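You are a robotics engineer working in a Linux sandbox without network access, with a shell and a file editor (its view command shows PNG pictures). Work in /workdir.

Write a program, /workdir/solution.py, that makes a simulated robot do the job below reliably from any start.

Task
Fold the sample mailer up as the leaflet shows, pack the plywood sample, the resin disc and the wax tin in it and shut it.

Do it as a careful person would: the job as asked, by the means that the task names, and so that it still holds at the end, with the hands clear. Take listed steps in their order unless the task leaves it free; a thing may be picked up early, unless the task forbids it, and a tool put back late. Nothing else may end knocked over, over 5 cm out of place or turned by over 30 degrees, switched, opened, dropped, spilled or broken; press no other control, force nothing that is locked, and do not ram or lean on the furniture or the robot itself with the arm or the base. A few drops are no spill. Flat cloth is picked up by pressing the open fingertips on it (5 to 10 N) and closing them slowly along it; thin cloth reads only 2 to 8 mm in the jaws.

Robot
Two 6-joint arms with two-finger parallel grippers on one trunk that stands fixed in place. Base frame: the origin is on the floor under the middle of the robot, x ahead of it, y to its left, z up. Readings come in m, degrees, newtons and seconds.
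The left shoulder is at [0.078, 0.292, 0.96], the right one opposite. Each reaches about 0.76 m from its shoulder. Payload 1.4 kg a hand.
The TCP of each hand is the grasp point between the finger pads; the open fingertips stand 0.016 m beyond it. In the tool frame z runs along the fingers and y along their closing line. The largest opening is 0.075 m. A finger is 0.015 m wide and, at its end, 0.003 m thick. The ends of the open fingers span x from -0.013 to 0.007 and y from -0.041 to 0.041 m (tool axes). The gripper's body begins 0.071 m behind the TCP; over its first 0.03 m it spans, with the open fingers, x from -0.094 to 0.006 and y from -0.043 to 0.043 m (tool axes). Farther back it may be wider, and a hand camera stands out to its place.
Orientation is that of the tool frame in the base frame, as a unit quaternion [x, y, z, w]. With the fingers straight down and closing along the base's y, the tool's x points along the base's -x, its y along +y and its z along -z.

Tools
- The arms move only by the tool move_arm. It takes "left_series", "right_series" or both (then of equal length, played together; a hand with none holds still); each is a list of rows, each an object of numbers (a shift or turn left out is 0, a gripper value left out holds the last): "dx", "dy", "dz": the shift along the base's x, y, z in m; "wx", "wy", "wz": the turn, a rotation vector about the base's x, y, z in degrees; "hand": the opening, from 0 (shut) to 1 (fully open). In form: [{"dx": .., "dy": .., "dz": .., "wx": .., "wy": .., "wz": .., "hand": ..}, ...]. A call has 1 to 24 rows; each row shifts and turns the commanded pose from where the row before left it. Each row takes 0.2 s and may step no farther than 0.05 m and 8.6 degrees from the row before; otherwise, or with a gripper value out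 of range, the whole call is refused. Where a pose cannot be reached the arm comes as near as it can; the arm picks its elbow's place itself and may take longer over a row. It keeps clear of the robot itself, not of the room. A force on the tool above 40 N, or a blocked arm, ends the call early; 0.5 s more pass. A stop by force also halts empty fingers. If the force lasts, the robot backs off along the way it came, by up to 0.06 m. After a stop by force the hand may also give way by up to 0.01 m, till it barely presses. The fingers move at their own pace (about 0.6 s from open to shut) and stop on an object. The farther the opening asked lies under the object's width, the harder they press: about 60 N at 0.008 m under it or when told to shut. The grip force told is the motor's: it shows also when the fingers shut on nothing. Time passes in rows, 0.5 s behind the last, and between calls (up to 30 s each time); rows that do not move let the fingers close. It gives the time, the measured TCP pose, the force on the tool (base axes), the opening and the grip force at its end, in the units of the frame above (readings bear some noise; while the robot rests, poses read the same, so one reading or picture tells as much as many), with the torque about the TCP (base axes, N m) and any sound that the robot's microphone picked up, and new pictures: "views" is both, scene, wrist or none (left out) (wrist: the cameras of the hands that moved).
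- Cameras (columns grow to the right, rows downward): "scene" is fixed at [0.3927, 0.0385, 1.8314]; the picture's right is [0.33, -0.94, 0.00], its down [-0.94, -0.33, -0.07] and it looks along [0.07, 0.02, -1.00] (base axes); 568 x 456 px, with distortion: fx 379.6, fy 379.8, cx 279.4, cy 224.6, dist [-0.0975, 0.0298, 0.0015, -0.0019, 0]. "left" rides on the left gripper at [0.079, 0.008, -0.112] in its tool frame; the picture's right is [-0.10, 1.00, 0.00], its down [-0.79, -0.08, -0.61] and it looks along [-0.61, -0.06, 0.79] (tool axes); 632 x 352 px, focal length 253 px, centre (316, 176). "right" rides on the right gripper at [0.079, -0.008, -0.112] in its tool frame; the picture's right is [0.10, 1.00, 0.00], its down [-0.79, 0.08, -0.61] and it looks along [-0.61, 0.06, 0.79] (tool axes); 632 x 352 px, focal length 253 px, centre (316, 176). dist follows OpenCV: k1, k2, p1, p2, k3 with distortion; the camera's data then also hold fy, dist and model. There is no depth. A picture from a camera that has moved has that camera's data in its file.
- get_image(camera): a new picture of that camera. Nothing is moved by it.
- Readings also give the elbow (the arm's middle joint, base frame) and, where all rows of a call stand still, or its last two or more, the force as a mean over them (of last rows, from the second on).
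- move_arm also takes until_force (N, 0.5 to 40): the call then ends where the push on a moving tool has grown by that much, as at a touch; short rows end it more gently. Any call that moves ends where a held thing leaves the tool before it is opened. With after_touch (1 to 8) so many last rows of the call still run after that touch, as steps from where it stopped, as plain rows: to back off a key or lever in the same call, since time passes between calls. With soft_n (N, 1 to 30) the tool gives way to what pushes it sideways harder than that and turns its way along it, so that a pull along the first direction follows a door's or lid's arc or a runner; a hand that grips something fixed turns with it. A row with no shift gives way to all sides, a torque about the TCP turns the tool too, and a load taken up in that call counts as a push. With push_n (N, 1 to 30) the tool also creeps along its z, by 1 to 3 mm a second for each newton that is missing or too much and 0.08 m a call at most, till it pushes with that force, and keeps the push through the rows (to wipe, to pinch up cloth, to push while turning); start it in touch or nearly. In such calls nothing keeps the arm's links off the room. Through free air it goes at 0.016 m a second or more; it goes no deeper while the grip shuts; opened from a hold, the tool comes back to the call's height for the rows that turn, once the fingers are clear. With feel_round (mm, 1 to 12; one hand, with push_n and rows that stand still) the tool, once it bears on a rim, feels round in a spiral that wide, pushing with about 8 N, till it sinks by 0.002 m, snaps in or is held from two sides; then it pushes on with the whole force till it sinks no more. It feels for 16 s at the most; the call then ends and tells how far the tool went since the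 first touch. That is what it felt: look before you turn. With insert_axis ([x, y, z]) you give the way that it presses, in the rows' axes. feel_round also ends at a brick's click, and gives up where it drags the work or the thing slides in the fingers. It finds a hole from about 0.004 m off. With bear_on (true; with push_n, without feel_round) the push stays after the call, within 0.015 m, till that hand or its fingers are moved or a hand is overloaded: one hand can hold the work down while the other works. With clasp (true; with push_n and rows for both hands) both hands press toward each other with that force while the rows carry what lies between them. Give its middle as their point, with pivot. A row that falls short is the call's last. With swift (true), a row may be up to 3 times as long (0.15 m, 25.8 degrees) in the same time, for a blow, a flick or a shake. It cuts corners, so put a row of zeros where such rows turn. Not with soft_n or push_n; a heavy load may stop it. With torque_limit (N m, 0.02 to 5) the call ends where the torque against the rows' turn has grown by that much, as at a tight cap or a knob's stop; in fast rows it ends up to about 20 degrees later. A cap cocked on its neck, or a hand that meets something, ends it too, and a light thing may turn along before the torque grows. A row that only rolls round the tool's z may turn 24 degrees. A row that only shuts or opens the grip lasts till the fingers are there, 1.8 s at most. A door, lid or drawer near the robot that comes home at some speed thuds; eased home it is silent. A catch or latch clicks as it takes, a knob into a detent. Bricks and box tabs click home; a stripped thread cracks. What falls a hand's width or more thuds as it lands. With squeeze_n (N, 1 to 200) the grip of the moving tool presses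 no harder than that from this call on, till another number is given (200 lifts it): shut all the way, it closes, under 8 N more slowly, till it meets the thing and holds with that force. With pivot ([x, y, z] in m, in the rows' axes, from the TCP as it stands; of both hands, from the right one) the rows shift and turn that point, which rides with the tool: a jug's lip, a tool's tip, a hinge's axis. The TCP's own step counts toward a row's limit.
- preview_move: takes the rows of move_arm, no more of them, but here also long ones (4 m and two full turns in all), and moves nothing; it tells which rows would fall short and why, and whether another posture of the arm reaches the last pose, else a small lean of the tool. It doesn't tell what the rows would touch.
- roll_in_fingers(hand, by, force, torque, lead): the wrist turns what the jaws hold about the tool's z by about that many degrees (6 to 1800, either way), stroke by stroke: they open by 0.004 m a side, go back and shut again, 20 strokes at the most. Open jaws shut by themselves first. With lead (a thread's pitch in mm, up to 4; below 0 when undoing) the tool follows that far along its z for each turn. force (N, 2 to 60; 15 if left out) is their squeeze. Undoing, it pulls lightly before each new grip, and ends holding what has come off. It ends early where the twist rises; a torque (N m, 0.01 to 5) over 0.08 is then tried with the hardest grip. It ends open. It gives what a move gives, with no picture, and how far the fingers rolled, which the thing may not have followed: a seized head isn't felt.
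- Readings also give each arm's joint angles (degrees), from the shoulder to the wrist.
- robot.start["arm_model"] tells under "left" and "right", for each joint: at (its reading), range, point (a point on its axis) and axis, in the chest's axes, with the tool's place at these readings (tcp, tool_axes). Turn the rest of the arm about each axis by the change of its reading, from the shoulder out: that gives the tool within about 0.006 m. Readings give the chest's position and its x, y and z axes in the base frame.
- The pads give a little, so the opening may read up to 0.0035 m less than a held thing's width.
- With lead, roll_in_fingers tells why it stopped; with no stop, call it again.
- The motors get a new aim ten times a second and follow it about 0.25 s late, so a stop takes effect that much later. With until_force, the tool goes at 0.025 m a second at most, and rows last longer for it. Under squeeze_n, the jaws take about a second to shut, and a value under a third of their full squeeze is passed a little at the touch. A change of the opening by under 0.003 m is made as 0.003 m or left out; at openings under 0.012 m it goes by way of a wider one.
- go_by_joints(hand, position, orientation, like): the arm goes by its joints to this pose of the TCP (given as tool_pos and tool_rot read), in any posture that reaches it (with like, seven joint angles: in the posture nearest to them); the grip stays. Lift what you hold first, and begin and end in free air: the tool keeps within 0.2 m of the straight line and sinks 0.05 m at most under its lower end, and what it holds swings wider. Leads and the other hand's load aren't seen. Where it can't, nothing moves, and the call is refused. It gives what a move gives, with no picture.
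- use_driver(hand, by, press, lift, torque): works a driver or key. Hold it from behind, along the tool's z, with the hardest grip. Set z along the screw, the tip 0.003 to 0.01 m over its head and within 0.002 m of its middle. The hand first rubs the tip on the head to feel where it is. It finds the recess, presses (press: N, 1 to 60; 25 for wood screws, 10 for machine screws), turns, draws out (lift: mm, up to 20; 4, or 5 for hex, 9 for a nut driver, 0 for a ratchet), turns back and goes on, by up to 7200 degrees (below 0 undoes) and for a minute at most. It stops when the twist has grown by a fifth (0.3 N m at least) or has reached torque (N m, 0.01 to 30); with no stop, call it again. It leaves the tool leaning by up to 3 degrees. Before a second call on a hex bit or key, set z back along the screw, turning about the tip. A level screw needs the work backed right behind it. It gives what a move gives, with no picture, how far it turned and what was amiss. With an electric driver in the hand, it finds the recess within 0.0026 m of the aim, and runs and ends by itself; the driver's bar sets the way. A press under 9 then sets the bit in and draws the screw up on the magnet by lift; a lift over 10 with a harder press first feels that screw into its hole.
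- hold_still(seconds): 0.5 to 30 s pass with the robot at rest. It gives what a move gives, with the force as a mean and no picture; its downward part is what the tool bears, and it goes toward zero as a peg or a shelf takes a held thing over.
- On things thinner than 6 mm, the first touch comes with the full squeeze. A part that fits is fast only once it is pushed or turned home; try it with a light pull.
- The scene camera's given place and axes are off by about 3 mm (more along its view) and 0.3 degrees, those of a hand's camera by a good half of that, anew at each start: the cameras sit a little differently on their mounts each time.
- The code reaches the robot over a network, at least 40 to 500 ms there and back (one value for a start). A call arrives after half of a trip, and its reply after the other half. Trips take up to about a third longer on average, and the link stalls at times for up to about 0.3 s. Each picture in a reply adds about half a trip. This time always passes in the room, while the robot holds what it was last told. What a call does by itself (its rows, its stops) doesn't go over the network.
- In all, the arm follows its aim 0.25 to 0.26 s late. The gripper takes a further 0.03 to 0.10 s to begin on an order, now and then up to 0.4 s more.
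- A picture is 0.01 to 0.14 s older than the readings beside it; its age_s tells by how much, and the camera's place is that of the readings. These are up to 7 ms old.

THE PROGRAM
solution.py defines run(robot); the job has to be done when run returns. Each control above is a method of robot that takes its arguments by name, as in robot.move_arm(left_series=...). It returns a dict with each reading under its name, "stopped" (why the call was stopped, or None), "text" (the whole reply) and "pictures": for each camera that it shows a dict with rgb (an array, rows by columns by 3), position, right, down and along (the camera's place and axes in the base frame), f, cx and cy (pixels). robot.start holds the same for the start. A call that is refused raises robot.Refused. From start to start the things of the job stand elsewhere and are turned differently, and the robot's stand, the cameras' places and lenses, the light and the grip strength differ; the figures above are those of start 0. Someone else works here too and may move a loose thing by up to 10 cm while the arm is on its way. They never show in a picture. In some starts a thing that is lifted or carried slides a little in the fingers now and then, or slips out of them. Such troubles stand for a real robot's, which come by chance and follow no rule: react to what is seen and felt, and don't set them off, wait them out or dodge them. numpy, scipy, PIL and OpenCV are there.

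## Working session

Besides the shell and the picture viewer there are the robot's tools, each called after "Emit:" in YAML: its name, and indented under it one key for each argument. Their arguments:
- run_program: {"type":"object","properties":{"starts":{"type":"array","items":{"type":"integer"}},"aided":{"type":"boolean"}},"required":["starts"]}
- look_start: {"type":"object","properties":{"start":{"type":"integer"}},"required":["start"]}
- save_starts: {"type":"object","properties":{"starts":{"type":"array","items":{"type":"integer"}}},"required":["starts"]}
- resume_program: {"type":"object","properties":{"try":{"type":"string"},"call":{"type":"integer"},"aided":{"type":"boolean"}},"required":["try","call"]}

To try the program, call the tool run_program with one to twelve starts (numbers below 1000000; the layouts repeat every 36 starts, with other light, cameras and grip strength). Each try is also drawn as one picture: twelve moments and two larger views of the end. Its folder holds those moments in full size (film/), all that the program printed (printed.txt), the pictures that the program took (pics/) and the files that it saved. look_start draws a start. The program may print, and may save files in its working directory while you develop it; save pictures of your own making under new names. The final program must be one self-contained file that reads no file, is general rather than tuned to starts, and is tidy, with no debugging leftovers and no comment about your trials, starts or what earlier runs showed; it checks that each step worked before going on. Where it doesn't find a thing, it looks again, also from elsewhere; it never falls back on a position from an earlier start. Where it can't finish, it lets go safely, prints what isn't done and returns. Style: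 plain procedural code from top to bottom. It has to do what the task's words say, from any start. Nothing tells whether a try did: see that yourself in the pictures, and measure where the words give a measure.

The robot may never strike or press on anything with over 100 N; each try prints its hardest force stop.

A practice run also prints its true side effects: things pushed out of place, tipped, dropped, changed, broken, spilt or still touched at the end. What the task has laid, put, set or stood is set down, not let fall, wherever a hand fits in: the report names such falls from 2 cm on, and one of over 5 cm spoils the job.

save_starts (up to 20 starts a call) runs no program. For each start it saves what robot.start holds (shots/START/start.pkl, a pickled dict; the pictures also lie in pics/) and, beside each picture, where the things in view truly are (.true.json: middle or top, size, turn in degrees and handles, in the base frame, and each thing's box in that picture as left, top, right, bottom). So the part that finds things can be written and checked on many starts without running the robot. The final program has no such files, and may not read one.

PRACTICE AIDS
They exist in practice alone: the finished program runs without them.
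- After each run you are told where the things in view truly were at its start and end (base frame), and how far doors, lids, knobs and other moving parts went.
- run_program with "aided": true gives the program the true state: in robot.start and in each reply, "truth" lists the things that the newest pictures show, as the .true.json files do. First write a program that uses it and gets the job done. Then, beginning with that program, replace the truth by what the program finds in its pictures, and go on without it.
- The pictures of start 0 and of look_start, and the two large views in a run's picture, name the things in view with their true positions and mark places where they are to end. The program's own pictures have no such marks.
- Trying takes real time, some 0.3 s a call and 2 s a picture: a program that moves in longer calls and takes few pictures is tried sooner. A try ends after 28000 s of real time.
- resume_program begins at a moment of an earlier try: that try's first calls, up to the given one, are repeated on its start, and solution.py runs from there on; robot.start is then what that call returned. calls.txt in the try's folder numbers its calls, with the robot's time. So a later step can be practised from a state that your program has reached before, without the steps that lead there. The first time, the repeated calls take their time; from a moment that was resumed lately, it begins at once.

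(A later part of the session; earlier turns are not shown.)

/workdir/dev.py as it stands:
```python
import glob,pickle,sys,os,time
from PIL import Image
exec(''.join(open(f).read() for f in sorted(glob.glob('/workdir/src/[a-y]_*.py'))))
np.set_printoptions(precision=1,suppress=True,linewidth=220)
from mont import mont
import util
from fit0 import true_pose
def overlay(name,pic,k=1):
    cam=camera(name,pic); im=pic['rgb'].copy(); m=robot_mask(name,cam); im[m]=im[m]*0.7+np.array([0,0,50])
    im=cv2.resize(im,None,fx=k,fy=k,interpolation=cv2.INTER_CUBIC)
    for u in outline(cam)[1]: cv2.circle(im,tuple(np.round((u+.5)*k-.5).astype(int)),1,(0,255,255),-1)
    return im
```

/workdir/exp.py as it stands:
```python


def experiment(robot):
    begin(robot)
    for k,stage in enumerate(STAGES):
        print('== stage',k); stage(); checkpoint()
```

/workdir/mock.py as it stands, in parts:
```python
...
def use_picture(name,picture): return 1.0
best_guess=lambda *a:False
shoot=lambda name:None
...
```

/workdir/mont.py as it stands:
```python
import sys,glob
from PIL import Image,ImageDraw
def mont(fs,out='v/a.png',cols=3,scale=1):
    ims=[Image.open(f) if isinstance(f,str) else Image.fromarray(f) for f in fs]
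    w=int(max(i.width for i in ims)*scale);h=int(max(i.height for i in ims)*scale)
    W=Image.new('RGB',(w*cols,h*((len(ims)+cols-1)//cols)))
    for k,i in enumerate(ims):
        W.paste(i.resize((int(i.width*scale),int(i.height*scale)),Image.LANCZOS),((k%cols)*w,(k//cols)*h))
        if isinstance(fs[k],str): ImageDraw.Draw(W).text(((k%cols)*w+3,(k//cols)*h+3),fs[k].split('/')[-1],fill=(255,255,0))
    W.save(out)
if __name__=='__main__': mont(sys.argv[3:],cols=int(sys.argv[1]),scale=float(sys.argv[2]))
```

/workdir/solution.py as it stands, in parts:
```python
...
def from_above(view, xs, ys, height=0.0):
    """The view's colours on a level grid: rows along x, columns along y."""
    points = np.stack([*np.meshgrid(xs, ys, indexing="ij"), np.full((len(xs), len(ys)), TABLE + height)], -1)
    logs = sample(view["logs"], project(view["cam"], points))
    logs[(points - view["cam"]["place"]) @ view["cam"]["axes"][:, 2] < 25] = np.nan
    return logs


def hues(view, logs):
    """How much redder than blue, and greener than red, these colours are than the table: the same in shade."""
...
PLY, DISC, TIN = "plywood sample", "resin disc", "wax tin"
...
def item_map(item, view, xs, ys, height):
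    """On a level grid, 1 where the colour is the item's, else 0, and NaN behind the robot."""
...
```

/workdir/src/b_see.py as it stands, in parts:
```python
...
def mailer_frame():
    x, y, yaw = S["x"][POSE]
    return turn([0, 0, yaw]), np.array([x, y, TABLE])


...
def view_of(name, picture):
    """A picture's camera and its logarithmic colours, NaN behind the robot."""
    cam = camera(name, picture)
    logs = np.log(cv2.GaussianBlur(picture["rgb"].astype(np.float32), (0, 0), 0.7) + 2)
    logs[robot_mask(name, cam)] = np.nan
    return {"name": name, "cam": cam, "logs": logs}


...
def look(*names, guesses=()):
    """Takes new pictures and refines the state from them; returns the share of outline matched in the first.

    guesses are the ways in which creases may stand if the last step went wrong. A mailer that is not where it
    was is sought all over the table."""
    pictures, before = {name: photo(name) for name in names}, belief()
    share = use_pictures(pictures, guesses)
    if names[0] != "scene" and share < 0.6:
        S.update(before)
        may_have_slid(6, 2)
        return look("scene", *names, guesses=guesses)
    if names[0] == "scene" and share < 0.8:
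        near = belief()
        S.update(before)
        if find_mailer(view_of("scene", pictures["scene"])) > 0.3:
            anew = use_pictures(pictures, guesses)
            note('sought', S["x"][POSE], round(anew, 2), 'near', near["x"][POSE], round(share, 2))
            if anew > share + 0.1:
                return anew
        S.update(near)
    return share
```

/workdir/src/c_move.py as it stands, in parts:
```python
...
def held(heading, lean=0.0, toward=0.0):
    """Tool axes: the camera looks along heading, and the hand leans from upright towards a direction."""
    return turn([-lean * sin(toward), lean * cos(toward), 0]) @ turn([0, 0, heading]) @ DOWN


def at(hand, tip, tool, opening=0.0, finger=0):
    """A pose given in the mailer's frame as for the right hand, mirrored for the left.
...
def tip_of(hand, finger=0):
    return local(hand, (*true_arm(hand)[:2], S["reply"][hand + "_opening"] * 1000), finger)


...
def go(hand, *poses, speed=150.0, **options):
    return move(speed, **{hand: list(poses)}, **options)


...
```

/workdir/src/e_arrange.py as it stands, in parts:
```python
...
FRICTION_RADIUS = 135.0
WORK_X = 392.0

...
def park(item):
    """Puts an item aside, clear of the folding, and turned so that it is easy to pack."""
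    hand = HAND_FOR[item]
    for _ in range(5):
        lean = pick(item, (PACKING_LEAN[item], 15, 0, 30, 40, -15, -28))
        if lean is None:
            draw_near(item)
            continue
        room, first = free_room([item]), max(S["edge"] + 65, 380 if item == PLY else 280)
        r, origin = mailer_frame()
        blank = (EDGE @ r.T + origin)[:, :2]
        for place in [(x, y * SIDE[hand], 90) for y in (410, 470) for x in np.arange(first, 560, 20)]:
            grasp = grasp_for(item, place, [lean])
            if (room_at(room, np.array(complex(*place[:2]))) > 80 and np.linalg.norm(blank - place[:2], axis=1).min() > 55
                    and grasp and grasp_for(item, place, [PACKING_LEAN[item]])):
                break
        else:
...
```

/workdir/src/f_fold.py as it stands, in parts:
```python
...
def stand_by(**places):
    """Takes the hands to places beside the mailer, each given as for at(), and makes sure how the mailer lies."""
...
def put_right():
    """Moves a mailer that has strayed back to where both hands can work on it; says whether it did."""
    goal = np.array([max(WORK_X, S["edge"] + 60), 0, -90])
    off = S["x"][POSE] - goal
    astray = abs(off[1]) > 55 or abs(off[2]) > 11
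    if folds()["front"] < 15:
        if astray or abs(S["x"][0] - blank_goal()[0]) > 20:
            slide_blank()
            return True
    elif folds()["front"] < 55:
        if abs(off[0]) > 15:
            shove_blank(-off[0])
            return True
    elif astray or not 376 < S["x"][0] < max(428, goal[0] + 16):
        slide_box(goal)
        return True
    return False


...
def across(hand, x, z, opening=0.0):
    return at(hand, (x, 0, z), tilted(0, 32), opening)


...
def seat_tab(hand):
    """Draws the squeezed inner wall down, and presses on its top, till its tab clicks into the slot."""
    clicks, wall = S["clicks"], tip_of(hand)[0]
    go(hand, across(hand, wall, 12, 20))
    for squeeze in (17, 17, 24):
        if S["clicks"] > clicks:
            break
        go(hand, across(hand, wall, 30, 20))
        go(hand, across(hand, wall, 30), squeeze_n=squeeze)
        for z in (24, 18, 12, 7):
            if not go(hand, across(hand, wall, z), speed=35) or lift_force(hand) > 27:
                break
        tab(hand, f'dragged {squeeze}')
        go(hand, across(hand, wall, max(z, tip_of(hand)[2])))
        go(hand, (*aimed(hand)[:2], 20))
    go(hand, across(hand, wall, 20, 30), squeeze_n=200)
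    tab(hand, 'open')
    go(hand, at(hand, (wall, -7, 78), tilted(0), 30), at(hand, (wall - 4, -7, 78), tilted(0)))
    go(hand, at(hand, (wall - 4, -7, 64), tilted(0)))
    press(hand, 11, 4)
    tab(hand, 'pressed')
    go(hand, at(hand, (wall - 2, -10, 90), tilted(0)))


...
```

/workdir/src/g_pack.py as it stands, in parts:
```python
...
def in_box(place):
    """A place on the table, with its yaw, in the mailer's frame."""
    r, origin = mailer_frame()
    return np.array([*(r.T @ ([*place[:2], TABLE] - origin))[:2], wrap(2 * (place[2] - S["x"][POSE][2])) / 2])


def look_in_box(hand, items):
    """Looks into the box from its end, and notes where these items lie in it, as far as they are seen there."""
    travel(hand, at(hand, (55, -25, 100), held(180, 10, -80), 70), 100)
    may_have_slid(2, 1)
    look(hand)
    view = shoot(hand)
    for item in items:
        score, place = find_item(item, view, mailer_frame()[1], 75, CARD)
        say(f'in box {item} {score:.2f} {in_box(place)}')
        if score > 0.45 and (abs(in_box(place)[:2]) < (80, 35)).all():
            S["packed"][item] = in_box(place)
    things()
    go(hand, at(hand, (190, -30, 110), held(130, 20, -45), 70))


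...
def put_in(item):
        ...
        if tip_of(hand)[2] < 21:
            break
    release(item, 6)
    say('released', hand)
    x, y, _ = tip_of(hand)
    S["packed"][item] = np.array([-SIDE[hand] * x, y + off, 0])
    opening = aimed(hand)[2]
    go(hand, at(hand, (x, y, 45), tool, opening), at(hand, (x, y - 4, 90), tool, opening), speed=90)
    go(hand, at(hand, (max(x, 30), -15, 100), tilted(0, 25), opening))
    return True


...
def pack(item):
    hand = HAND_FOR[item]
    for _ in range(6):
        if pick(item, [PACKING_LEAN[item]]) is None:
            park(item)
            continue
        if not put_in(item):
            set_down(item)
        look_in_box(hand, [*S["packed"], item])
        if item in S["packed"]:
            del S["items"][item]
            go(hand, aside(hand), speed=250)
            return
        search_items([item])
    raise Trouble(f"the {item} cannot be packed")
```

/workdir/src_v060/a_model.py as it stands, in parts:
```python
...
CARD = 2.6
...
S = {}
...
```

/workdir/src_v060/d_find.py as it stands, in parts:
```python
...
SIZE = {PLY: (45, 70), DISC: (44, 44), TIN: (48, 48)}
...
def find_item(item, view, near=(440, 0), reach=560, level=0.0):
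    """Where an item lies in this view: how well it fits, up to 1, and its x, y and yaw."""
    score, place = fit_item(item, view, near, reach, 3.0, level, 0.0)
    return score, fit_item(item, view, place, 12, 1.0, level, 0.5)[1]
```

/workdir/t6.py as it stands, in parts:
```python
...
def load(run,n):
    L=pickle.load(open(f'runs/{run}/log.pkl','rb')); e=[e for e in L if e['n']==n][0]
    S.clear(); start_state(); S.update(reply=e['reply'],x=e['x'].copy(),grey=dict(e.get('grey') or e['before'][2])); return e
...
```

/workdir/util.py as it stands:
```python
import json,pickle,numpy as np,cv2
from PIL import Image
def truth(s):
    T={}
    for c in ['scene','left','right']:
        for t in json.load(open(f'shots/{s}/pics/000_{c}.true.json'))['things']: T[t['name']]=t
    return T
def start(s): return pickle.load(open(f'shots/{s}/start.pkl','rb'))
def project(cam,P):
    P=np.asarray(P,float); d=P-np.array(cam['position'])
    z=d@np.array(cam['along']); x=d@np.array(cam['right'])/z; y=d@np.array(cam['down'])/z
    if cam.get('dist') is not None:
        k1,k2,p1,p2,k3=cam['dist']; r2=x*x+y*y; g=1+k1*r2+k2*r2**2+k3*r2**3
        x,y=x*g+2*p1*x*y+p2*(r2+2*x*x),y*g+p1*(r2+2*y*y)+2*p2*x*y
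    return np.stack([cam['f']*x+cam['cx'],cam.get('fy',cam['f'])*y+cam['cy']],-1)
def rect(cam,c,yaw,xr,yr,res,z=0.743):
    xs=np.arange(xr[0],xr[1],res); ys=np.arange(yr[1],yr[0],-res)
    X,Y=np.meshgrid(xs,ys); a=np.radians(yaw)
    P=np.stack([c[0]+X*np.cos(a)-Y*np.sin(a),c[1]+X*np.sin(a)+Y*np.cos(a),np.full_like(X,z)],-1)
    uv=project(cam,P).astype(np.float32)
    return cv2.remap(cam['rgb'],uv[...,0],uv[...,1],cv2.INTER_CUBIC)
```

```bash
cd /workdir && python3 - <<'E'
def sub(path, old, new):
    s=open(path).read(); assert s.count(old)==1,(path,old,s.count(old)); open(path,'w').write(s.replace(old,new))
sub('src/b_see.py','if anew > share + 0.1:','if anew > max(0.8, share + 0.1):')
sub('src/f_fold.py','        go(hand, across(hand, wall, max(z, tip_of(hand)[2])))\n','')
sub('src/f_fold.py','(wall - 4, -7, 64)','(wall - 4, -7, 66)')
sub('src/g_pack.py','at(hand, (55, -25, 100), held(180, 10, -80), 70), 100)','at(hand, (55, -38, 110), held(180, 10, -80), 70), 110)')
sub('src/g_pack.py','(max(x, 30), -15, 100)','(max(x, 30), -35, 110)')
sub('src/g_pack.py','(190, -30, 110), held(130, 20, -45), 70)','(190, -45, 110), held(130, 20, -45), 70)')
sub('src/g_pack.py','[*S["packed"], item]','{*S["packed"], item}')
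sub('mock.py','best_guess=lambda *a:False','best_guess=lambda *a:None')
E
./build.sh exp.py && time python3 mock.py 392 0 -90 -p
```

```text
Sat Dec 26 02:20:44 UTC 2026
stage 1
   lift_walls:1467 {'r lid/finger': -1}
   poke:1257 {'l lid/finger': 1}
   lift_walls>poke:1260 {'l lid/finger': 1, 'l left wing/finger': -1}
   lift_walls>poke:1263 {'hands finger-body': 26}
   lift_walls:1473 {'r front/finger': -1}
   lift_walls>lift_by_wing:1297 {'l left wing/finger': -1, 'l lid/finger': 2}
   lift_walls>lift_by_wing:1299 {'hands finger-yawmotor': 26, 'l left wing/finger': -1}
   lift_walls:1477 {'r front/finger': -1}
stage 2
   stand_walls>push_front:1349 {'l front/finger': -1}
   stand_walls:1504 {'r right outer/finger': -1, 'r right top/finger': 0}
   stand_walls>push_back:1365 {'l flap/finger': 1}
stage 3
   fold_ears>fold_ear:1331 {'l left back ear/finger': 0, 'l left front ear/finger': 0}
stage 4
   fold_ears>hold_bottom:1518 {'l left wing/body': 2}
   hold_bottom:1518 {'l left wing/body': 1, 'l left front ear/body': 3}
   fold_ears>fold_ear:1331 {'r right back ear/finger': 0, 'r right front ear/finger': 0}
   fold_ears>leave_bottom:1524 {'l left wing/body': 3}
stage 5
   hold_bottom:1518 {'r right front ear/body': 3, 'l left wing/body': -1, 'l left top/finger': 2, 'l left inner/finger': 1, 'l left outer/body': 2, 'l left top/body': 1}
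   square_walls>push_back:1365 {'l flap/finger': 1}
   square_walls>push_back:1368 {'l flap/finger': -1}
   square_walls>push_front:1349 {'l front/finger': -1}
   square_walls>push_front:1352 {'l front/finger': -1}
   lock_side>raise_side:1404 {'l left inner/finger': -1, 'r right inner/finger': -1}
   lock_side>raise_side:1406 {'l left inner/finger': -1, 'r right inner/finger': -1}
   lock_side>roll_side:1425 {'l left inner/finger': -1, 'r right inner/finger': -1}
   lock_side>roll_side:1427 {'l left outer/finger': 0, 'l left inner/finger': -1, 'l left top/finger': -1, 'l left front ear/finger': 3, 'l left inner/body': -1, 'r right outer/finger': 0, 'r right inner/finger': -1, 'r right top/finger': -1, 'r right front ear/finger': 2, 'r right inner/body': -1}
   lock_side>roll_side:1433 {'l left outer/finger': -1, 'l left inner/finger': -1, 'l left inner/body': -1, 'r right outer/finger': -1, 'r right inner/finger': -1, 'r right inner/body': -1}
   lock_side>roll_side:1434 {'l left front ear/finger': -1, 'l left back ear/finger': 3, 'l left inner/body': -1, 'r right front ear/finger': -1, 'r right back ear/finger': 0, 'r right inner/body': -1}
   lock_side>roll_side:1435 {'l left front ear/finger': -1, 'l left back ear/finger': 3, 'l left inner/finger': 3, 'l left inner/body': -1, 'r right front ear/finger': -1, 'r right back ear/finger': 0, 'r right inner/finger': 3, 'r right inner/body': -1}
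   lock_side>seat_tab:1443 {'l left outer/finger': 1, 'l left inner/finger': -1, 'l left inner/body': -1, 'r right outer/finger': 0, 'r right inner/finger': -1, 'r right inner/body': -1}
   lock_side>seat_tab:1454 {'l left outer/finger': 2, 'l left inner/finger': -1, 'l left inner/body': 0, 'r right outer/finger': 2, 'r right inner/finger': -1, 'r right inner/body': 0}
   lock_side>seat_tab:1456 {'l left inner/finger': -1, 'r right inner/finger': -1}
   lock_side>hold_bottom:1518 {'l left wing/body': -1}
   lock_side>leave_bottom:1524 {'l left wing/body': -1}
stage 6Traceback (most recent call last):
  File "/workdir/mock.py", line 84, in <module>
    stage()
    ~~~~~^^
  File "<string>", line 1842, in pack_all
  File "<string>", line 1702, in pack
  File "<string>", line 1626, in look_in_box
  File "/workdir/mock.py", line 61, in find_item
    def find_item(item,view,near=None,reach=0,level=0): return 0.9,(S['items'][item] if level<10 else np.array([*near[:2],S['x'][2]]))
                                                                    ~~~~~~~~~~^^^^^^
KeyError: 'plywood sample'

real	0m18.427s
user	0m18.229s
sys	0m0.148s
```

```bash
cd /workdir && cat > d12.py <<'E'
exec(open('/workdir/dev.py').read())
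import pickle
L=pickle.load(open('runs/060_start20/log.pkl','rb'))
S.update(pickle.load(open('runs/060_start20/state_506.pkl','rb')))
for l in L:
    if l.get('shot') and l['n'] in (553,572):
        S['reply']=l['reply']; S['x']=l['x']; v=view_of(l['name'],l['picture'])
        for it in SIZE:
            sc,p=find_item(it,v,mailer_frame()[1],75,CARD); print(l['n'],it,round(sc,2),in_box(p))
E
python3 d12.py
```

```text
553 plywood sample 0.61 [-2.7 14.9 -3.2]
553 resin disc 0.66 [ 50.6  10.5 -87.2]
553 wax tin 0.0 [ 76.1 -61.4 -87.2]
572 plywood sample 0.56 [-69.7  -7.5  86.7]
572 resin disc 0.7 [ 54.4  11.5 -86.3]
572 wax tin 0.71 [-41.9  27.4 -86.3]
```

```bash
cd /workdir && sed -n '1516,1524p' solution.py; cat > d12.py <<'E'
exec(open('/workdir/dev.py').read())
import pickle
L=pickle.load(open('runs/060_start20/log.pkl','rb'))
S.update(pickle.load(open('runs/060_start20/state_506.pkl','rb')))
ims=[]
for l in L:
    if l.get('shot') and l['n'] in (553,572):
        S['reply']=l['reply']; S['x']=l['x']; v=view_of(l['name'],l['picture'])
        o=mailer_frame()[1]; xs=np.arange(o[0]-80,o[0]+80,1.); ys=np.arange(o[1]-130,o[1]+130,1.)
        lg=from_above(v,xs,ys,20); red,green=hues(v,lg)
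        g=lambda a:np.repeat(np.uint8(np.clip(np.nan_to_num(a),0,1)*255)[...,None],3,2)
        ims+=[np.uint8(np.clip(np.nan_to_num(np.exp(lg))*1.5,0,255)),g((red+green)/0.6),g((green+0.4)/0.4),g(item_map(PLY,v,xs,ys,20))]
mont(ims,cols=4,scale=1.7)
E
python3 d12.py
```

```text
    stand_by(**{holder: ((190, -20, 110), tool), worker: ((200, 0, 110), held(60, 35, -10))})
    go(holder, at(holder, (60, -8, 105), tool))
    hold(holder, (48, -2), tool, 25)
    may_have_slid(1, 0.5)


def leave_bottom(holder):
    tool = held(90, 31, -65)
    go(holder, at(holder, (50, -4, 30), tool), at(holder, (60, -10, 105), tool), at(holder, (190, -20, 110), tool))
```

View /workdir/v/a.png

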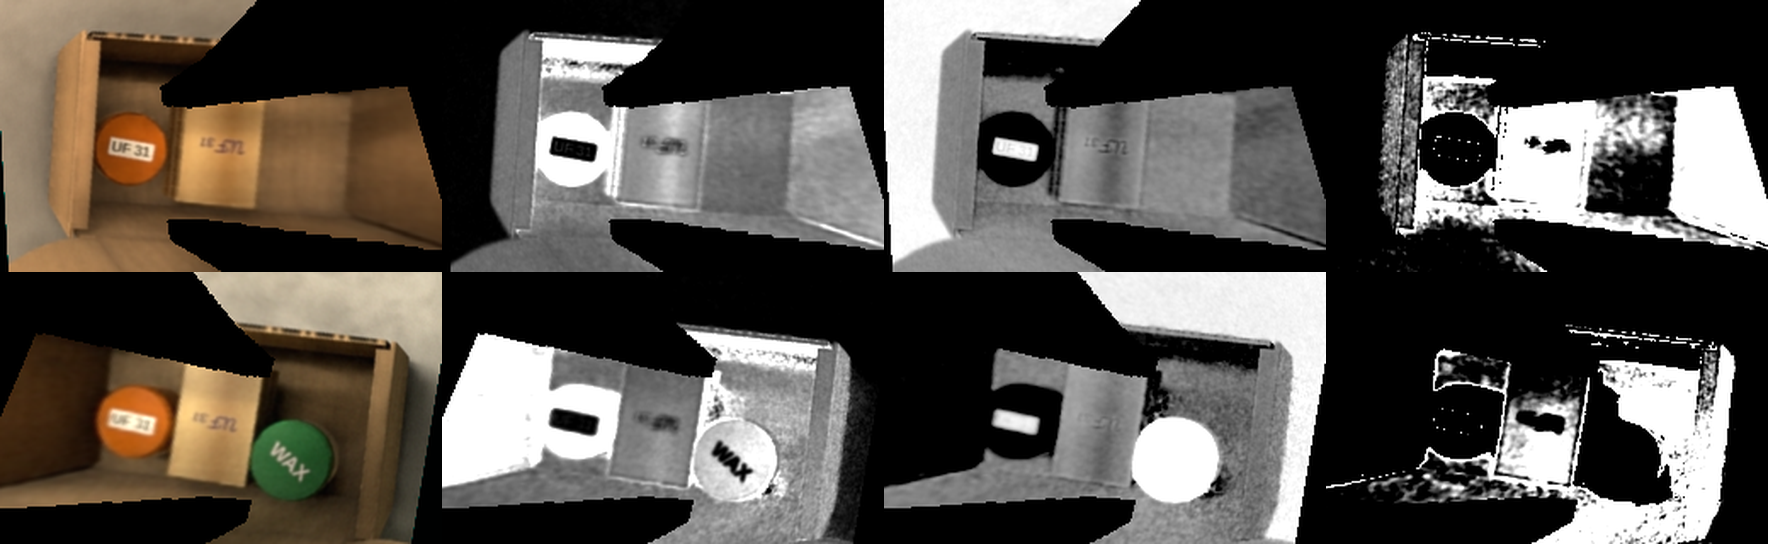

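```bash
cd /workdir && python3 - <<'E'
def sub(path, old, new):
    s=open(path).read(); assert s.count(old)==1,(path,old,s.count(old)); open(path,'w').write(s.replace(old,new))
sub('src/g_pack.py','at(hand, (55, -38, 110), held(180, 10, -80), 70), 110)','at(hand, (50, -38, 110), held(180, 17, -90), 75), 110)')
sub('src/g_pack.py','{*S["packed"], item}','{*S["packed"]} - {PLY} | {item} - ({PLY} & {*S["packed"]})')
sub('src/f_fold.py','''    stand_by(**{holder: ((190, -20, 110), tool), worker: ((200, 0, 110), held(60, 35, -10))})
    go(holder, at(holder, (60, -8, 105), tool))''','''    stand_by(**{holder: ((190, -35, 120), tool), worker: ((200, 0, 110), held(60, 35, -10))})
    go(holder, at(holder, (55, -25, 115), tool))''')
sub('src/f_fold.py','go(holder, at(holder, (50, -4, 30), tool), at(holder, (60, -10, 105), tool), at(holder, (190, -20, 110), tool))',
 'go(holder, *[at(holder, place, tool) for place in ((48, -4, 30), (50, -8, 80), (55, -25, 115), (190, -35, 120))])')
sub('mock.py',"return 0.9,(S['items'][item] if level<10","return 0.9,(S['items'].get(item,np.zeros(3)) if level<10")
E
./build.sh exp.py && time python3 mock.py 392 0 -90 -p -s456789 | grep -v "roll_side\|raise_side\|seat_tab"; for p in "378 20 -85" "428 -20 -95"; do python3 mock.py $p -s23456789; done; python3 mock.py 448 0 -90 -s1
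```

```text
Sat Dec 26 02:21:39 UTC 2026
stage 4
   fold_ears>hold_bottom:1518 {'l left wing/body': 2}
   hold_bottom:1518 {'l left wing/body': 1, 'l left front ear/body': 3}
   fold_ears>fold_ear:1331 {'r right back ear/finger': 0, 'r right front ear/finger': 0}
stage 5
   hold_bottom:1518 {'r right front ear/body': 3, 'l left wing/body': -1, 'l left top/finger': 2, 'l left inner/finger': 1, 'l left outer/body': 2, 'l left top/body': 1}
   square_walls>push_back:1365 {'l flap/finger': 1}
   square_walls>push_back:1368 {'l flap/finger': -1}
   square_walls>push_front:1349 {'l front/finger': -1}
   square_walls>push_front:1352 {'l front/finger': -1}
   lock_side>hold_bottom:1518 {'l left wing/body': -1}
   lock_side>leave_bottom:1524 {'l left wing/body': -1}
stage 6
   release:1013 {'r front/finger': 3, 'r front/body': 2, 'l front/finger': 3}
   put_in>release:1014 {'r front/finger': 1, 'r front/body': 2, 'r right top/finger': 3, 'r right inner/finger': 1, 'r left front ear/finger': 3, 'r left top/finger': 0, 'r left inner/finger': -1, 'l front/finger': 3}
   pack>pick:989 {'r j6': 6, 'l chest cam': 19}
   pack>pick:1000 {'r j6': 6}
   pack>pick:1001 {'r j6': 6}
   pack>pick:1002 {'r j6': 6}
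   pack>put_in:1651 {'r j6': 6}
   pack>put_in:1679 {'r left top/finger': 2, 'r left inner/finger': 2}
stage 7
   fold_wings_and_flap>grip_front:1222 {'r front/finger': -1, 'l front/finger': -1}
   fold_wings_and_flap>fold_wing:1724 {'l left wing/finger': -1, 'r right wing/finger': 1}
   fold_wings_and_flap>fold_wing:1726 {'l lid/finger': -1, 'l flap/finger': -1, 'l left wing/finger': -1, 'r lid/finger': -1, 'r flap/finger': -1, 'r right wing/finger': -1}
   fold_wings_and_flap>free_front:1228 {'r front/finger': -1, 'l front/finger': -1}
   fold_wings_and_flap>bend_flap:1748 {'r flap/finger': -1}
   fold_wings_and_flap>bend_flap:1750 {'r flap/finger': -1}
   fold_wings_and_flap>bend_flap:1753 {'r flap/finger': -1}
   fold_wings_and_flap>bend_flap:1754 {'r flap/finger': -1}
   fold_wings_and_flap>bend_flap:1755 {'r flap/finger': -1}
stage 8
   shut_box>shut_lid:1773 {'r flap/finger': -1}
stage 9
mock ok, sim time 561
stage 2
stage 3
   fold_ears>fold_ear:1329 {'l chest cam': 27}
stage 4
   hold_bottom>stand_by:1177 {'l chest cam': 8}
   fold_ears>hold_bottom:1517 {'l chest cam': 12}
   fold_ears>leave_bottom:1524 {'l chest cam': 8}
stage 5
   hold_bottom>stand_by:1177 {'l chest cam': 8}
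   lock_side>check_side:1554 {'l chest cam': 20}
   lock_side>crease_side:1387 {'l chest cam': 21}
   lock_side>crease_side:1388 {'l chest cam': 23}
   lock_side>crease_side:1389 {'l chest cam': 26}
   lock_side>crease_side:1392 {'l chest cam': 25}
   lock_side>raise_side:1403 {'l chest cam': 27}
   lock_side>raise_side:1404 {'l chest cam': 27}
   lock_side>raise_side:1406 {'l chest cam': 27}
   lock_side>raise_side:1409 {'l chest cam': 29}
   lock_side>raise_side:1410 {'l chest cam': 29}
   lock_side>raise_side:1411 {'l chest cam': 20}
   lock_side>roll_side:1425 {'l chest cam': 21}
   lock_side>roll_side:1427 {'l chest cam': 30}
   lock_sides>lock_side:1589 {'l chest cam': 28}
   lock_side>hold_bottom:1517 {'l chest cam': 12}
   lock_side>leave_bottom:1524 {'l chest cam': 8}
stage 6
   pack>pick:989 {'r j6': 6, 'l chest cam': 6}
   pack>pick:1000 {'r j6': 6}
   pack>pick:1001 {'r j6': 6}
   pack>pick:1002 {'r j6': 6}
   pack>put_in:1651 {'r j6': 6, 'l chest cam': 13}
   pack>put_in:1665 {'r chest cam': 30, 'l chest cam': 28}
   pack>put_in:1652 {'l chest cam': 19}
   pack>put_in:1680 {'l chest cam': 27}
   pack>look_in_box:1621 {'l chest cam': 27}
stage 7
stage 8
stage 9
mock ok, sim time 561
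stage 2
stage 3
stage 4
stage 5
stage 6
   pack>pick:989 {'r j6': 6, 'l chest cam': 20}
   pack>pick:1000 {'r j6': 6}
   pack>pick:1001 {'r j6': 6}
   pack>pick:1002 {'r j6': 6}
   pack>put_in:1651 {'r j6': 6, 'r chest cam': 32}
stage 7
stage 8
stage 9
mock ok, sim time 587
stage 1
   lift_walls>poke:1263 {'hands finger-body': 26}
   lift_walls>lift_by_wing:1299 {'hands finger-yawmotor': 27}
mock ok, sim time 100
real	0m18.762s
user	0m18.479s
sys	0m0.073s
```

```bash
cd /workdir && python3 - <<'E'
def sub(path, old, new, n=1):
    s=open(path).read(); assert s.count(old)==n,(path,old,s.count(old)); open(path,'w').write(s.replace(old,new))
sub('src/f_fold.py','(190, -35, 120)','(190, -22, 115)',2)
sub('src/f_fold.py','(55, -25, 115)','(55, -18, 110)',2)
sub('src/f_fold.py','376 < S["x"][0] < max(428,','382 < S["x"][0] < max(430,')
sub('src/f_fold.py','if abs(off[0]) > 15:','if abs(off[0]) > 14:')
sub('src/e_arrange.py','WORK_X = 392.0','WORK_X = 397.0')
sub('src/e_arrange.py','380 if item == PLY else 280','380 if item == PLY else 330')
E
./build.sh exp.py && python3 mock.py 384 10 -88 -s456
```

```text
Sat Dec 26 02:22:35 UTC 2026
stage 4
stage 5
stage 6
   pack>pick:989 {'r j6': 6, 'l chest cam': 18}
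   pack>pick:1000 {'r j6': 6}
   pack>pick:1001 {'r j6': 6}
   pack>pick:1002 {'r j6': 6}
   pack>put_in:1651 {'r j6': 6, 'l chest cam': 28}
mock ok, sim time 465
```

Emit:
run_program:
  starts: [0,15,16,27,35,21,3,7,11,24,30,9]
  aided: true

```text
start 0: the program crashed; ended at 785 s after 630 calls; force stops 0; side effects: sample box is still touched; sample box left dust is still touched; sample box right inner is still touched; picture: runs/065_start0/film.png
truly, at the start (base frame, m): sample mailer middle [0.485, 0.105, 0.741], turned -11.0 degrees; plywood sample middle [0.366, -0.074, 0.749], turned -64.0 degrees; sample mailer inside top [0.486, 0.109, 0.743], turned -11.0 degrees; resin disc middle [0.378, -0.205, 0.748], turned -20.0 degrees; wax tin middle [0.426, 0.418, 0.749], turned 174.0 degrees; sample mailer left front ear middle [0.358, 0.055, 0.741], turned to -0.0 degrees (shut 90.0, open 0.0); sample mailer left inner wall middle [0.298, 0.142, 0.741], turned to -0.0 degrees (shut 90.0, open 0.0); sample mailer left wall top middle [0.328, 0.136, 0.741], turned to -0.0 degrees (shut 90.0, open 0.0); sample mailer left outer wall middle [0.36, 0.13, 0.741], turned to -0.0 degrees (shut 90.0, open 0.0); sample mailer front wall middle [0.471, 0.031, 0.741], turned to 0.0 degrees (shut 90.0, open 0.0); sample mailer left back ear middle [0.387, 0.2, 0.741], turned to 0.0 degrees (shut 90.0, open 0.0); sample mailer left lid wing middle [0.408, 0.272, 0.741], turned to 0.0 degrees (shut 90.0, open 0.0); sample mailer back wall middle [0.5, 0.18, 0.741], turned to -0.0 degrees (shut 90.0, open 0.0); sample mailer lid middle [0.514, 0.252, 0.741], turned to -0.0 degrees (shut 90.0, open 0.0); sample mailer right front ear middle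 [0.584, 0.011, 0.741], turned to -0.0 degrees (shut 90.0, open 0.0); sample mailer tuck flap middle [0.527, 0.321, 0.741], turned to -0.0 degrees (shut 90.0, open 0.0)
truly, at the end (base frame, m): sample mailer middle [0.409, 0.027, 0.741], turned -87.0 degrees; plywood sample middle [0.379, -0.409, 0.749], turned -89.0 degrees; sample mailer inside top [0.413, 0.027, 0.743], turned -87.0 degrees; resin disc middle [0.516, -0.404, 0.748], turned -51.0 degrees; wax tin middle [0.426, 0.418, 0.749], turned 174.0 degrees; sample mailer right wall top middle [0.415, -0.068, 0.799], turned to 94.0 degrees (shut 90.0, open 0.0); sample mailer right inner wall middle [0.414, -0.064, 0.771], turned to 85.3 degrees (shut 90.0, open 0.0); sample mailer right outer wall middle [0.415, -0.071, 0.771], turned to 89.5 degrees (shut 90.0, open 0.0); sample mailer right front ear middle [0.388, -0.07, 0.769], turned to 89.4 degrees (shut 90.0, open 0.0); sample mailer left inner wall middle [0.404, 0.118, 0.771], turned to 85.1 degrees (shut 90.0, open 0.0); sample mailer left outer wall middle [0.404, 0.125, 0.771], turned to 89.5 degrees (shut 90.0, open 0.0); sample mailer left front ear middle [0.377, 0.12, 0.769], turned to 89.4 degrees (shut 90.0, open 0.0); sample mailer right back ear middle [0.442, -0.067, 0.77], turned to 89.4 degrees (shut 90.0, open 0.0); sample mailer left wall top middle [0.404, 0.122, 0.799], turned to 94.2 degrees (shut 90.0, open 0.0); sample mailer front wall middle [0.363, 0.024, 0.77], turned to 89.4 degrees (shut 90.0, open 0.0); sample mailer back wall middle [0.457, 0.03, 0.771], turned to 87.8 degrees (shut 90.0, open 0.0)
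truly, parts that move: sample mailer left front ear turns from 90 (shut) to 0 (open) degrees: -0 at the start, -11.7 to 155.7 on the way, 89.4 at the end; sample mailer left inner wall turns from 90 (shut) to 0 (open) degrees: -0 at the start, -1.4 to 112.1 on the way, 85.1 at the end; sample mailer left wall top turns from 90 (shut) to 0 (open) degrees: -0 at the start, -0.1 to 156.2 on the way, 94.2 at the end; sample mailer left outer wall turns from 90 (shut) to 0 (open) degrees: -0 at the start, -0.1 to 90.5 on the way, 89.5 at the end; sample mailer front wall turns from 90 (shut) to 0 (open) degrees: 0 at the start, 0 to 140.4 on the way, 89.4 at the end; sample mailer left back ear turns from 90 (shut) to 0 (open) degrees: 0 at the start, -1.1 to 144.9 on the way, 89.4 at the end; sample mailer left lid wing turns from 90 (shut) to 0 (open) degrees: 0 at the start, -0.1 to 59.1 on the way, 18.4 at the end; sample mailer back wall turns from 90 (shut) to 0 (open) degrees: -0 at the start, -0.5 to 89.3 on the way, 87.8 at the end
15.4 M[406.  29. 741.] -87 t0
#586 729s/1402 side front=89.0 back=87.1 lid=-0.6 LFE=89.4 LBE=89.3 LW=18.6 LO=89.5 LT=94.1 LI=85.2 RW=-1.2 RI=8.0 M[406.  29. 741.] -87 t0
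   est  [412.5  26.1 -87.4] front=90~1 back=88~0 LFE=88~2 LBE=88~2 LW=24~1 LO=89~0 LT=90~2 LI=90~2 RFE=95~6 RBE=88~1 RT=88~3 RI=6~4
#588 735s/1413 gripped R [156.9 -12.6  36.8] F[0.  0.6 0.8] o2 front=89.0 back=87.1 lid=-0.6 LFE=89.4 LBE=89.3 LW=18.6 LO=89.5 LT=94.1 LI=85.2 RFE=97.7 RW=-1.2 RT=86.2 RI=4.5 M[406.  29. 741.] -87 t0
#590 740s/1423 raised R [108.9 -11.6  93.1] F[-1.9 -3.2 -2.8] o2 front=89.0 back=87.1 LFE=89.4 LBE=89.3 LO=89.5 LT=94.1 LI=85.2 RFE=97.6 RW=-1.2 RT=24.6 RI=0.9 M[407.  28. 741.] -87 t0
#596 745s/1438 side front=89.1 back=87.2 LFE=89.4 LBE=89.3 LW=18.4 LO=89.5 LT=94.1 LI=85.1 RW=-1.2 RT=49.9 RI=5.0 M[407.  28. 741.] -87 t0
   est  [413.5  25.2 -87. ] front=90~1 back=88~0 LFE=88~2 LBE=88~2 LW=24~1 LO=89~0 LT=90~2 LI=90~2 RFE=95~6 RBE=88~1 RO=38~1 RT=59~5 RI=-5~5
#597 749s/1443 before R [148.2 -13.6  17.3] F[-0.6 -0.9  4.1] o54 front=89.1 back=87.2 LFE=89.4 LBE=89.3 LW=18.4 LO=89.5 LT=94.1 LI=85.1 RFE=97.6 RBE=87.3 RW=-1.2 RO=55.3 RT=92.5 RI=8.7 M[407.  28. 741.] -87 t0
#608 squeezed fr=89.1 bk=nan O=90.0 T=69.4 I=110.7 tab x=91.84 z=2.53 open 8.6 grip 31 F[ 2.8  2.4 -0.1] tip [95.1  0.9 13. ]
   !! 613 ['heard: click']
#614 dragged 17 fr=88.6 bk=nan O=90.4 T=93.9 I=86.6 tab x=91.84 z=-0.41 open 9.2 grip 24 F[-9.9 -3.9 27.1] tip [96.4  1.9 21.7]
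#616 open fr=89.0 bk=nan O=89.5 T=94.0 I=85.3 tab x=90.58 z=-0.31 open 30.4 grip 0 F[ 1.8  1.9 -1.4] tip [94.7  0.9 19.4]
Traceback (most recent call last):
  File "solution.py", line 1914, in run
    try: experiment(robot)
         ~~~~~~~~~~^^^^^^^
  File "solution.py", line 1941, in experiment
    print('== stage',k); stage(); checkpoint()
                         ~~~~~^^
  File "solution.py", line 1603, in lock_sides
    lock_side(worker)
    ~~~~~~~~~^^^^^^^^
  File "solution.py", line 1581, in lock_side
    seat_tab(worker)
    ~~~~~~~~^^^^^^^^
  File "solution.py", line 1458, in seat_tab
    press(hand, 11, 4)
    ~~~~~^^^^^^^^^^^^^
  File "solution.py", line 603, in press
    raise Trouble(f"the {hand} hand finds nothing firm to press on")
<run_path>.Trouble: the right hand finds nothing firm to press on

start 15: the program ran to its end; ended at 923 s after 754 calls; force stops 0; side effects: none; picture: runs/065_start15/film.png
truly, at the start (base frame, m): sample mailer middle [0.393, 0.075, 0.741], turned -89.0 degrees; plywood sample middle [0.452, -0.227, 0.749], turned -45.0 degrees; sample mailer inside top [0.397, 0.075, 0.743], turned -89.0 degrees; resin disc middle [0.531, -0.104, 0.748], turned 92.0 degrees; wax tin middle [0.273, 0.337, 0.749], turned 83.0 degrees; sample mailer right front ear middle [0.32, -0.041, 0.741], turned to -0.0 degrees (shut 90.0, open 0.0); sample mailer left front ear middle [0.318, 0.189, 0.741], turned to -0.0 degrees (shut 90.0, open 0.0); sample mailer left outer wall middle [0.392, 0.202, 0.741], turned to -0.0 degrees (shut 90.0, open 0.0); sample mailer right outer wall middle [0.394, -0.053, 0.741], turned to -0.0 degrees (shut 90.0, open 0.0); sample mailer right wall top middle [0.395, -0.085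, 0.741], turned to -0.0 degrees (shut 90.0, open 0.0); sample mailer left wall top middle [0.392, 0.235, 0.741], turned to -0.0 degrees (shut 90.0, open 0.0); sample mailer right inner wall middle [0.395, -0.116, 0.741], turned to -0.0 degrees (shut 90.0, open 0.0); sample mailer front wall middle [0.318, 0.074, 0.741], turned to 0.0 degrees (shut 90.0, open 0.0); sample mailer left inner wall middle [0.391, 0.266, 0.741], turned to -0.0 degrees (shut 90.0, open 0.0); sample mailer left back ear middle [0.466, 0.191, 0.741], turned to 0.0 degrees (shut 90.0, open 0.0); sample mailer back wall middle [0.469, 0.076, 0.741], turned to -0.0 degrees (shut 90.0, open 0.0)
truly, at the end (base frame, m): sample mailer middle [0.397, 0.043, 0.741], turned -97.0 degrees; plywood sample middle [0.389, -0.012, 0.752], turned -96.0 degrees; wax tin middle [0.385, 0.056, 0.752], turned 157.0 degrees; sample mailer left wall top middle [0.408, 0.137, 0.8], turned to 82.5 degrees (shut 90.0, open 0.0); sample mailer left lid wing middle [0.404, 0.127, 0.81], turned to 95.6 degrees (shut 90.0, open 0.0); sample mailer left outer wall middle [0.409, 0.141, 0.771], turned to 89.6 degrees (shut 90.0, open 0.0); sample mailer left inner wall middle [0.408, 0.133, 0.772], turned to 96.8 degrees (shut 90.0, open 0.0); sample mailer tuck flap middle [0.346, 0.049, 0.848], turned to 49.6 degrees (shut 90.0, open 0.0); sample mailer lid middle [0.407, 0.042, 0.826], turned to 52.0 degrees (shut 90.0, open 0.0); sample mailer front wall middle [0.352, 0.048, 0.77], turned to 90.9 degrees (shut 90.0, open 0.0); sample mailer right wall top middle [0.386, -0.052, 0.799], turned to 94.8 degrees (shut 90.0, open 0.0); sample mailer right lid wing middle [0.385, -0.041, 0.81], turned to 97.4 degrees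 (shut 90.0, open 0.0); sample mailer right outer wall middle [0.386, -0.055, 0.771], turned to 89.6 degrees (shut 90.0, open 0.0); sample mailer right inner wall middle [0.387, -0.048, 0.771], turned to 84.5 degrees (shut 90.0, open 0.0)
truly, parts that move: sample mailer right front ear turns from 90 (shut) to 0 (open) degrees: -0 at the start, -13 to 166.9 on the way, 89.4 at the end; sample mailer left front ear turns from 90 (shut) to 0 (open) degrees: -0 at the start, -13 to 157.3 on the way, 89.4 at the end; sample mailer left outer wall turns from 90 (shut) to 0 (open) degrees: -0 at the start, -0.1 to 90.4 on the way, 89.6 at the end; sample mailer right outer wall turns from 90 (shut) to 0 (open) degrees: -0 at the start, -0.2 to 90.4 on the way, 89.6 at the end; sample mailer right wall top turns from 90 (shut) to 0 (open) degrees: -0 at the start, -0.1 to 101.5 on the way, 94.8 at the end; sample mailer left wall top turns from 90 (shut) to 0 (open) degrees: -0 at the start, -0 to 153.4 on the way, 82.5 at the end; sample mailer right inner wall turns from 90 (shut) to 0 (open) degrees: -0 at the start, -0 to 111.6 on the way, 84.5 at the end; sample mailer front wall turns from 90 (shut) to 0 (open) degrees: 0 at the start, -0.1 to 141 on the way, 90.9 at the end
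.2 LI=97.0 RW=97.6 RT=94.9 M[405.  13. 742.] -89 t0
#700 853s/1581 flap bent R [ 57.8  58.8 154.5] F[-2.6 -2.   2.6] o2 front=89.7 back=84.8 lid=-11.9 flap=81.6 LBE=89.3 LW=95.8 LO=89.5 LT=82.2 LI=97.0 RW=97.6 RT=94.8 M[406.  13. 741.] -89 t0
#710 862s/1604 check flap lid=-1.0 flap=42.6 LFE=89.4 LBE=89.4 LW=95.7 LO=89.6 LT=82.2 LI=97.0 RW=97.5 RO=89.5 RT=94.8 RI=84.4 M[406.  13. 741.] -89 t0
   est  [407.1  21.4 -88. ] front=89~0 back=89~0 flap=43~1 LFE=89~2 LBE=90~2 LW=96~1 LO=89~0 LT=89~2 LI=90~2 RFE=86~1 RBE=89~2 RW=96~3 RO=89~0 RT=89~2 RI=90~2
   checkpoint 710
== stage 8
#723 881s/1637 in R [ 20.  -28.7  77.3] F[-2.1 -2.3  3.3] o50 front=89.8 back=91.3 lid=76.5 flap=59.4 LFE=89.4 LW=95.7 LT=82.4 RW=97.4 RO=89.5 RT=94.8 RI=84.4 M[421.  51. 741.] -85 t0
#724 882s/1640 down R [ 21.2 -27.9  72.6] F[-1.8 -0.2 22.7] o50 front=89.8 back=91.3 lid=77.3 flap=59.4 LFE=89.4 LW=95.7 LT=82.4 RW=97.6 RO=89.5 RT=94.8 RI=84.4 M[421.  51. 741.] -85 t0
#725 886s/1646 pressed R [ 21.1 -27.7  72.5] F[-2.  -1.8 23. ] o50 front=89.8 back=91.3 lid=77.6 flap=59.4 LFE=89.4 LW=95.7 LT=82.4 RW=99.6 RO=89.5 RT=94.8 RI=84.4 M[421.  51. 741.] -85 t0
    guess {'lid': 50, 'flap': 45} 1457
   pic 730 left 0.7
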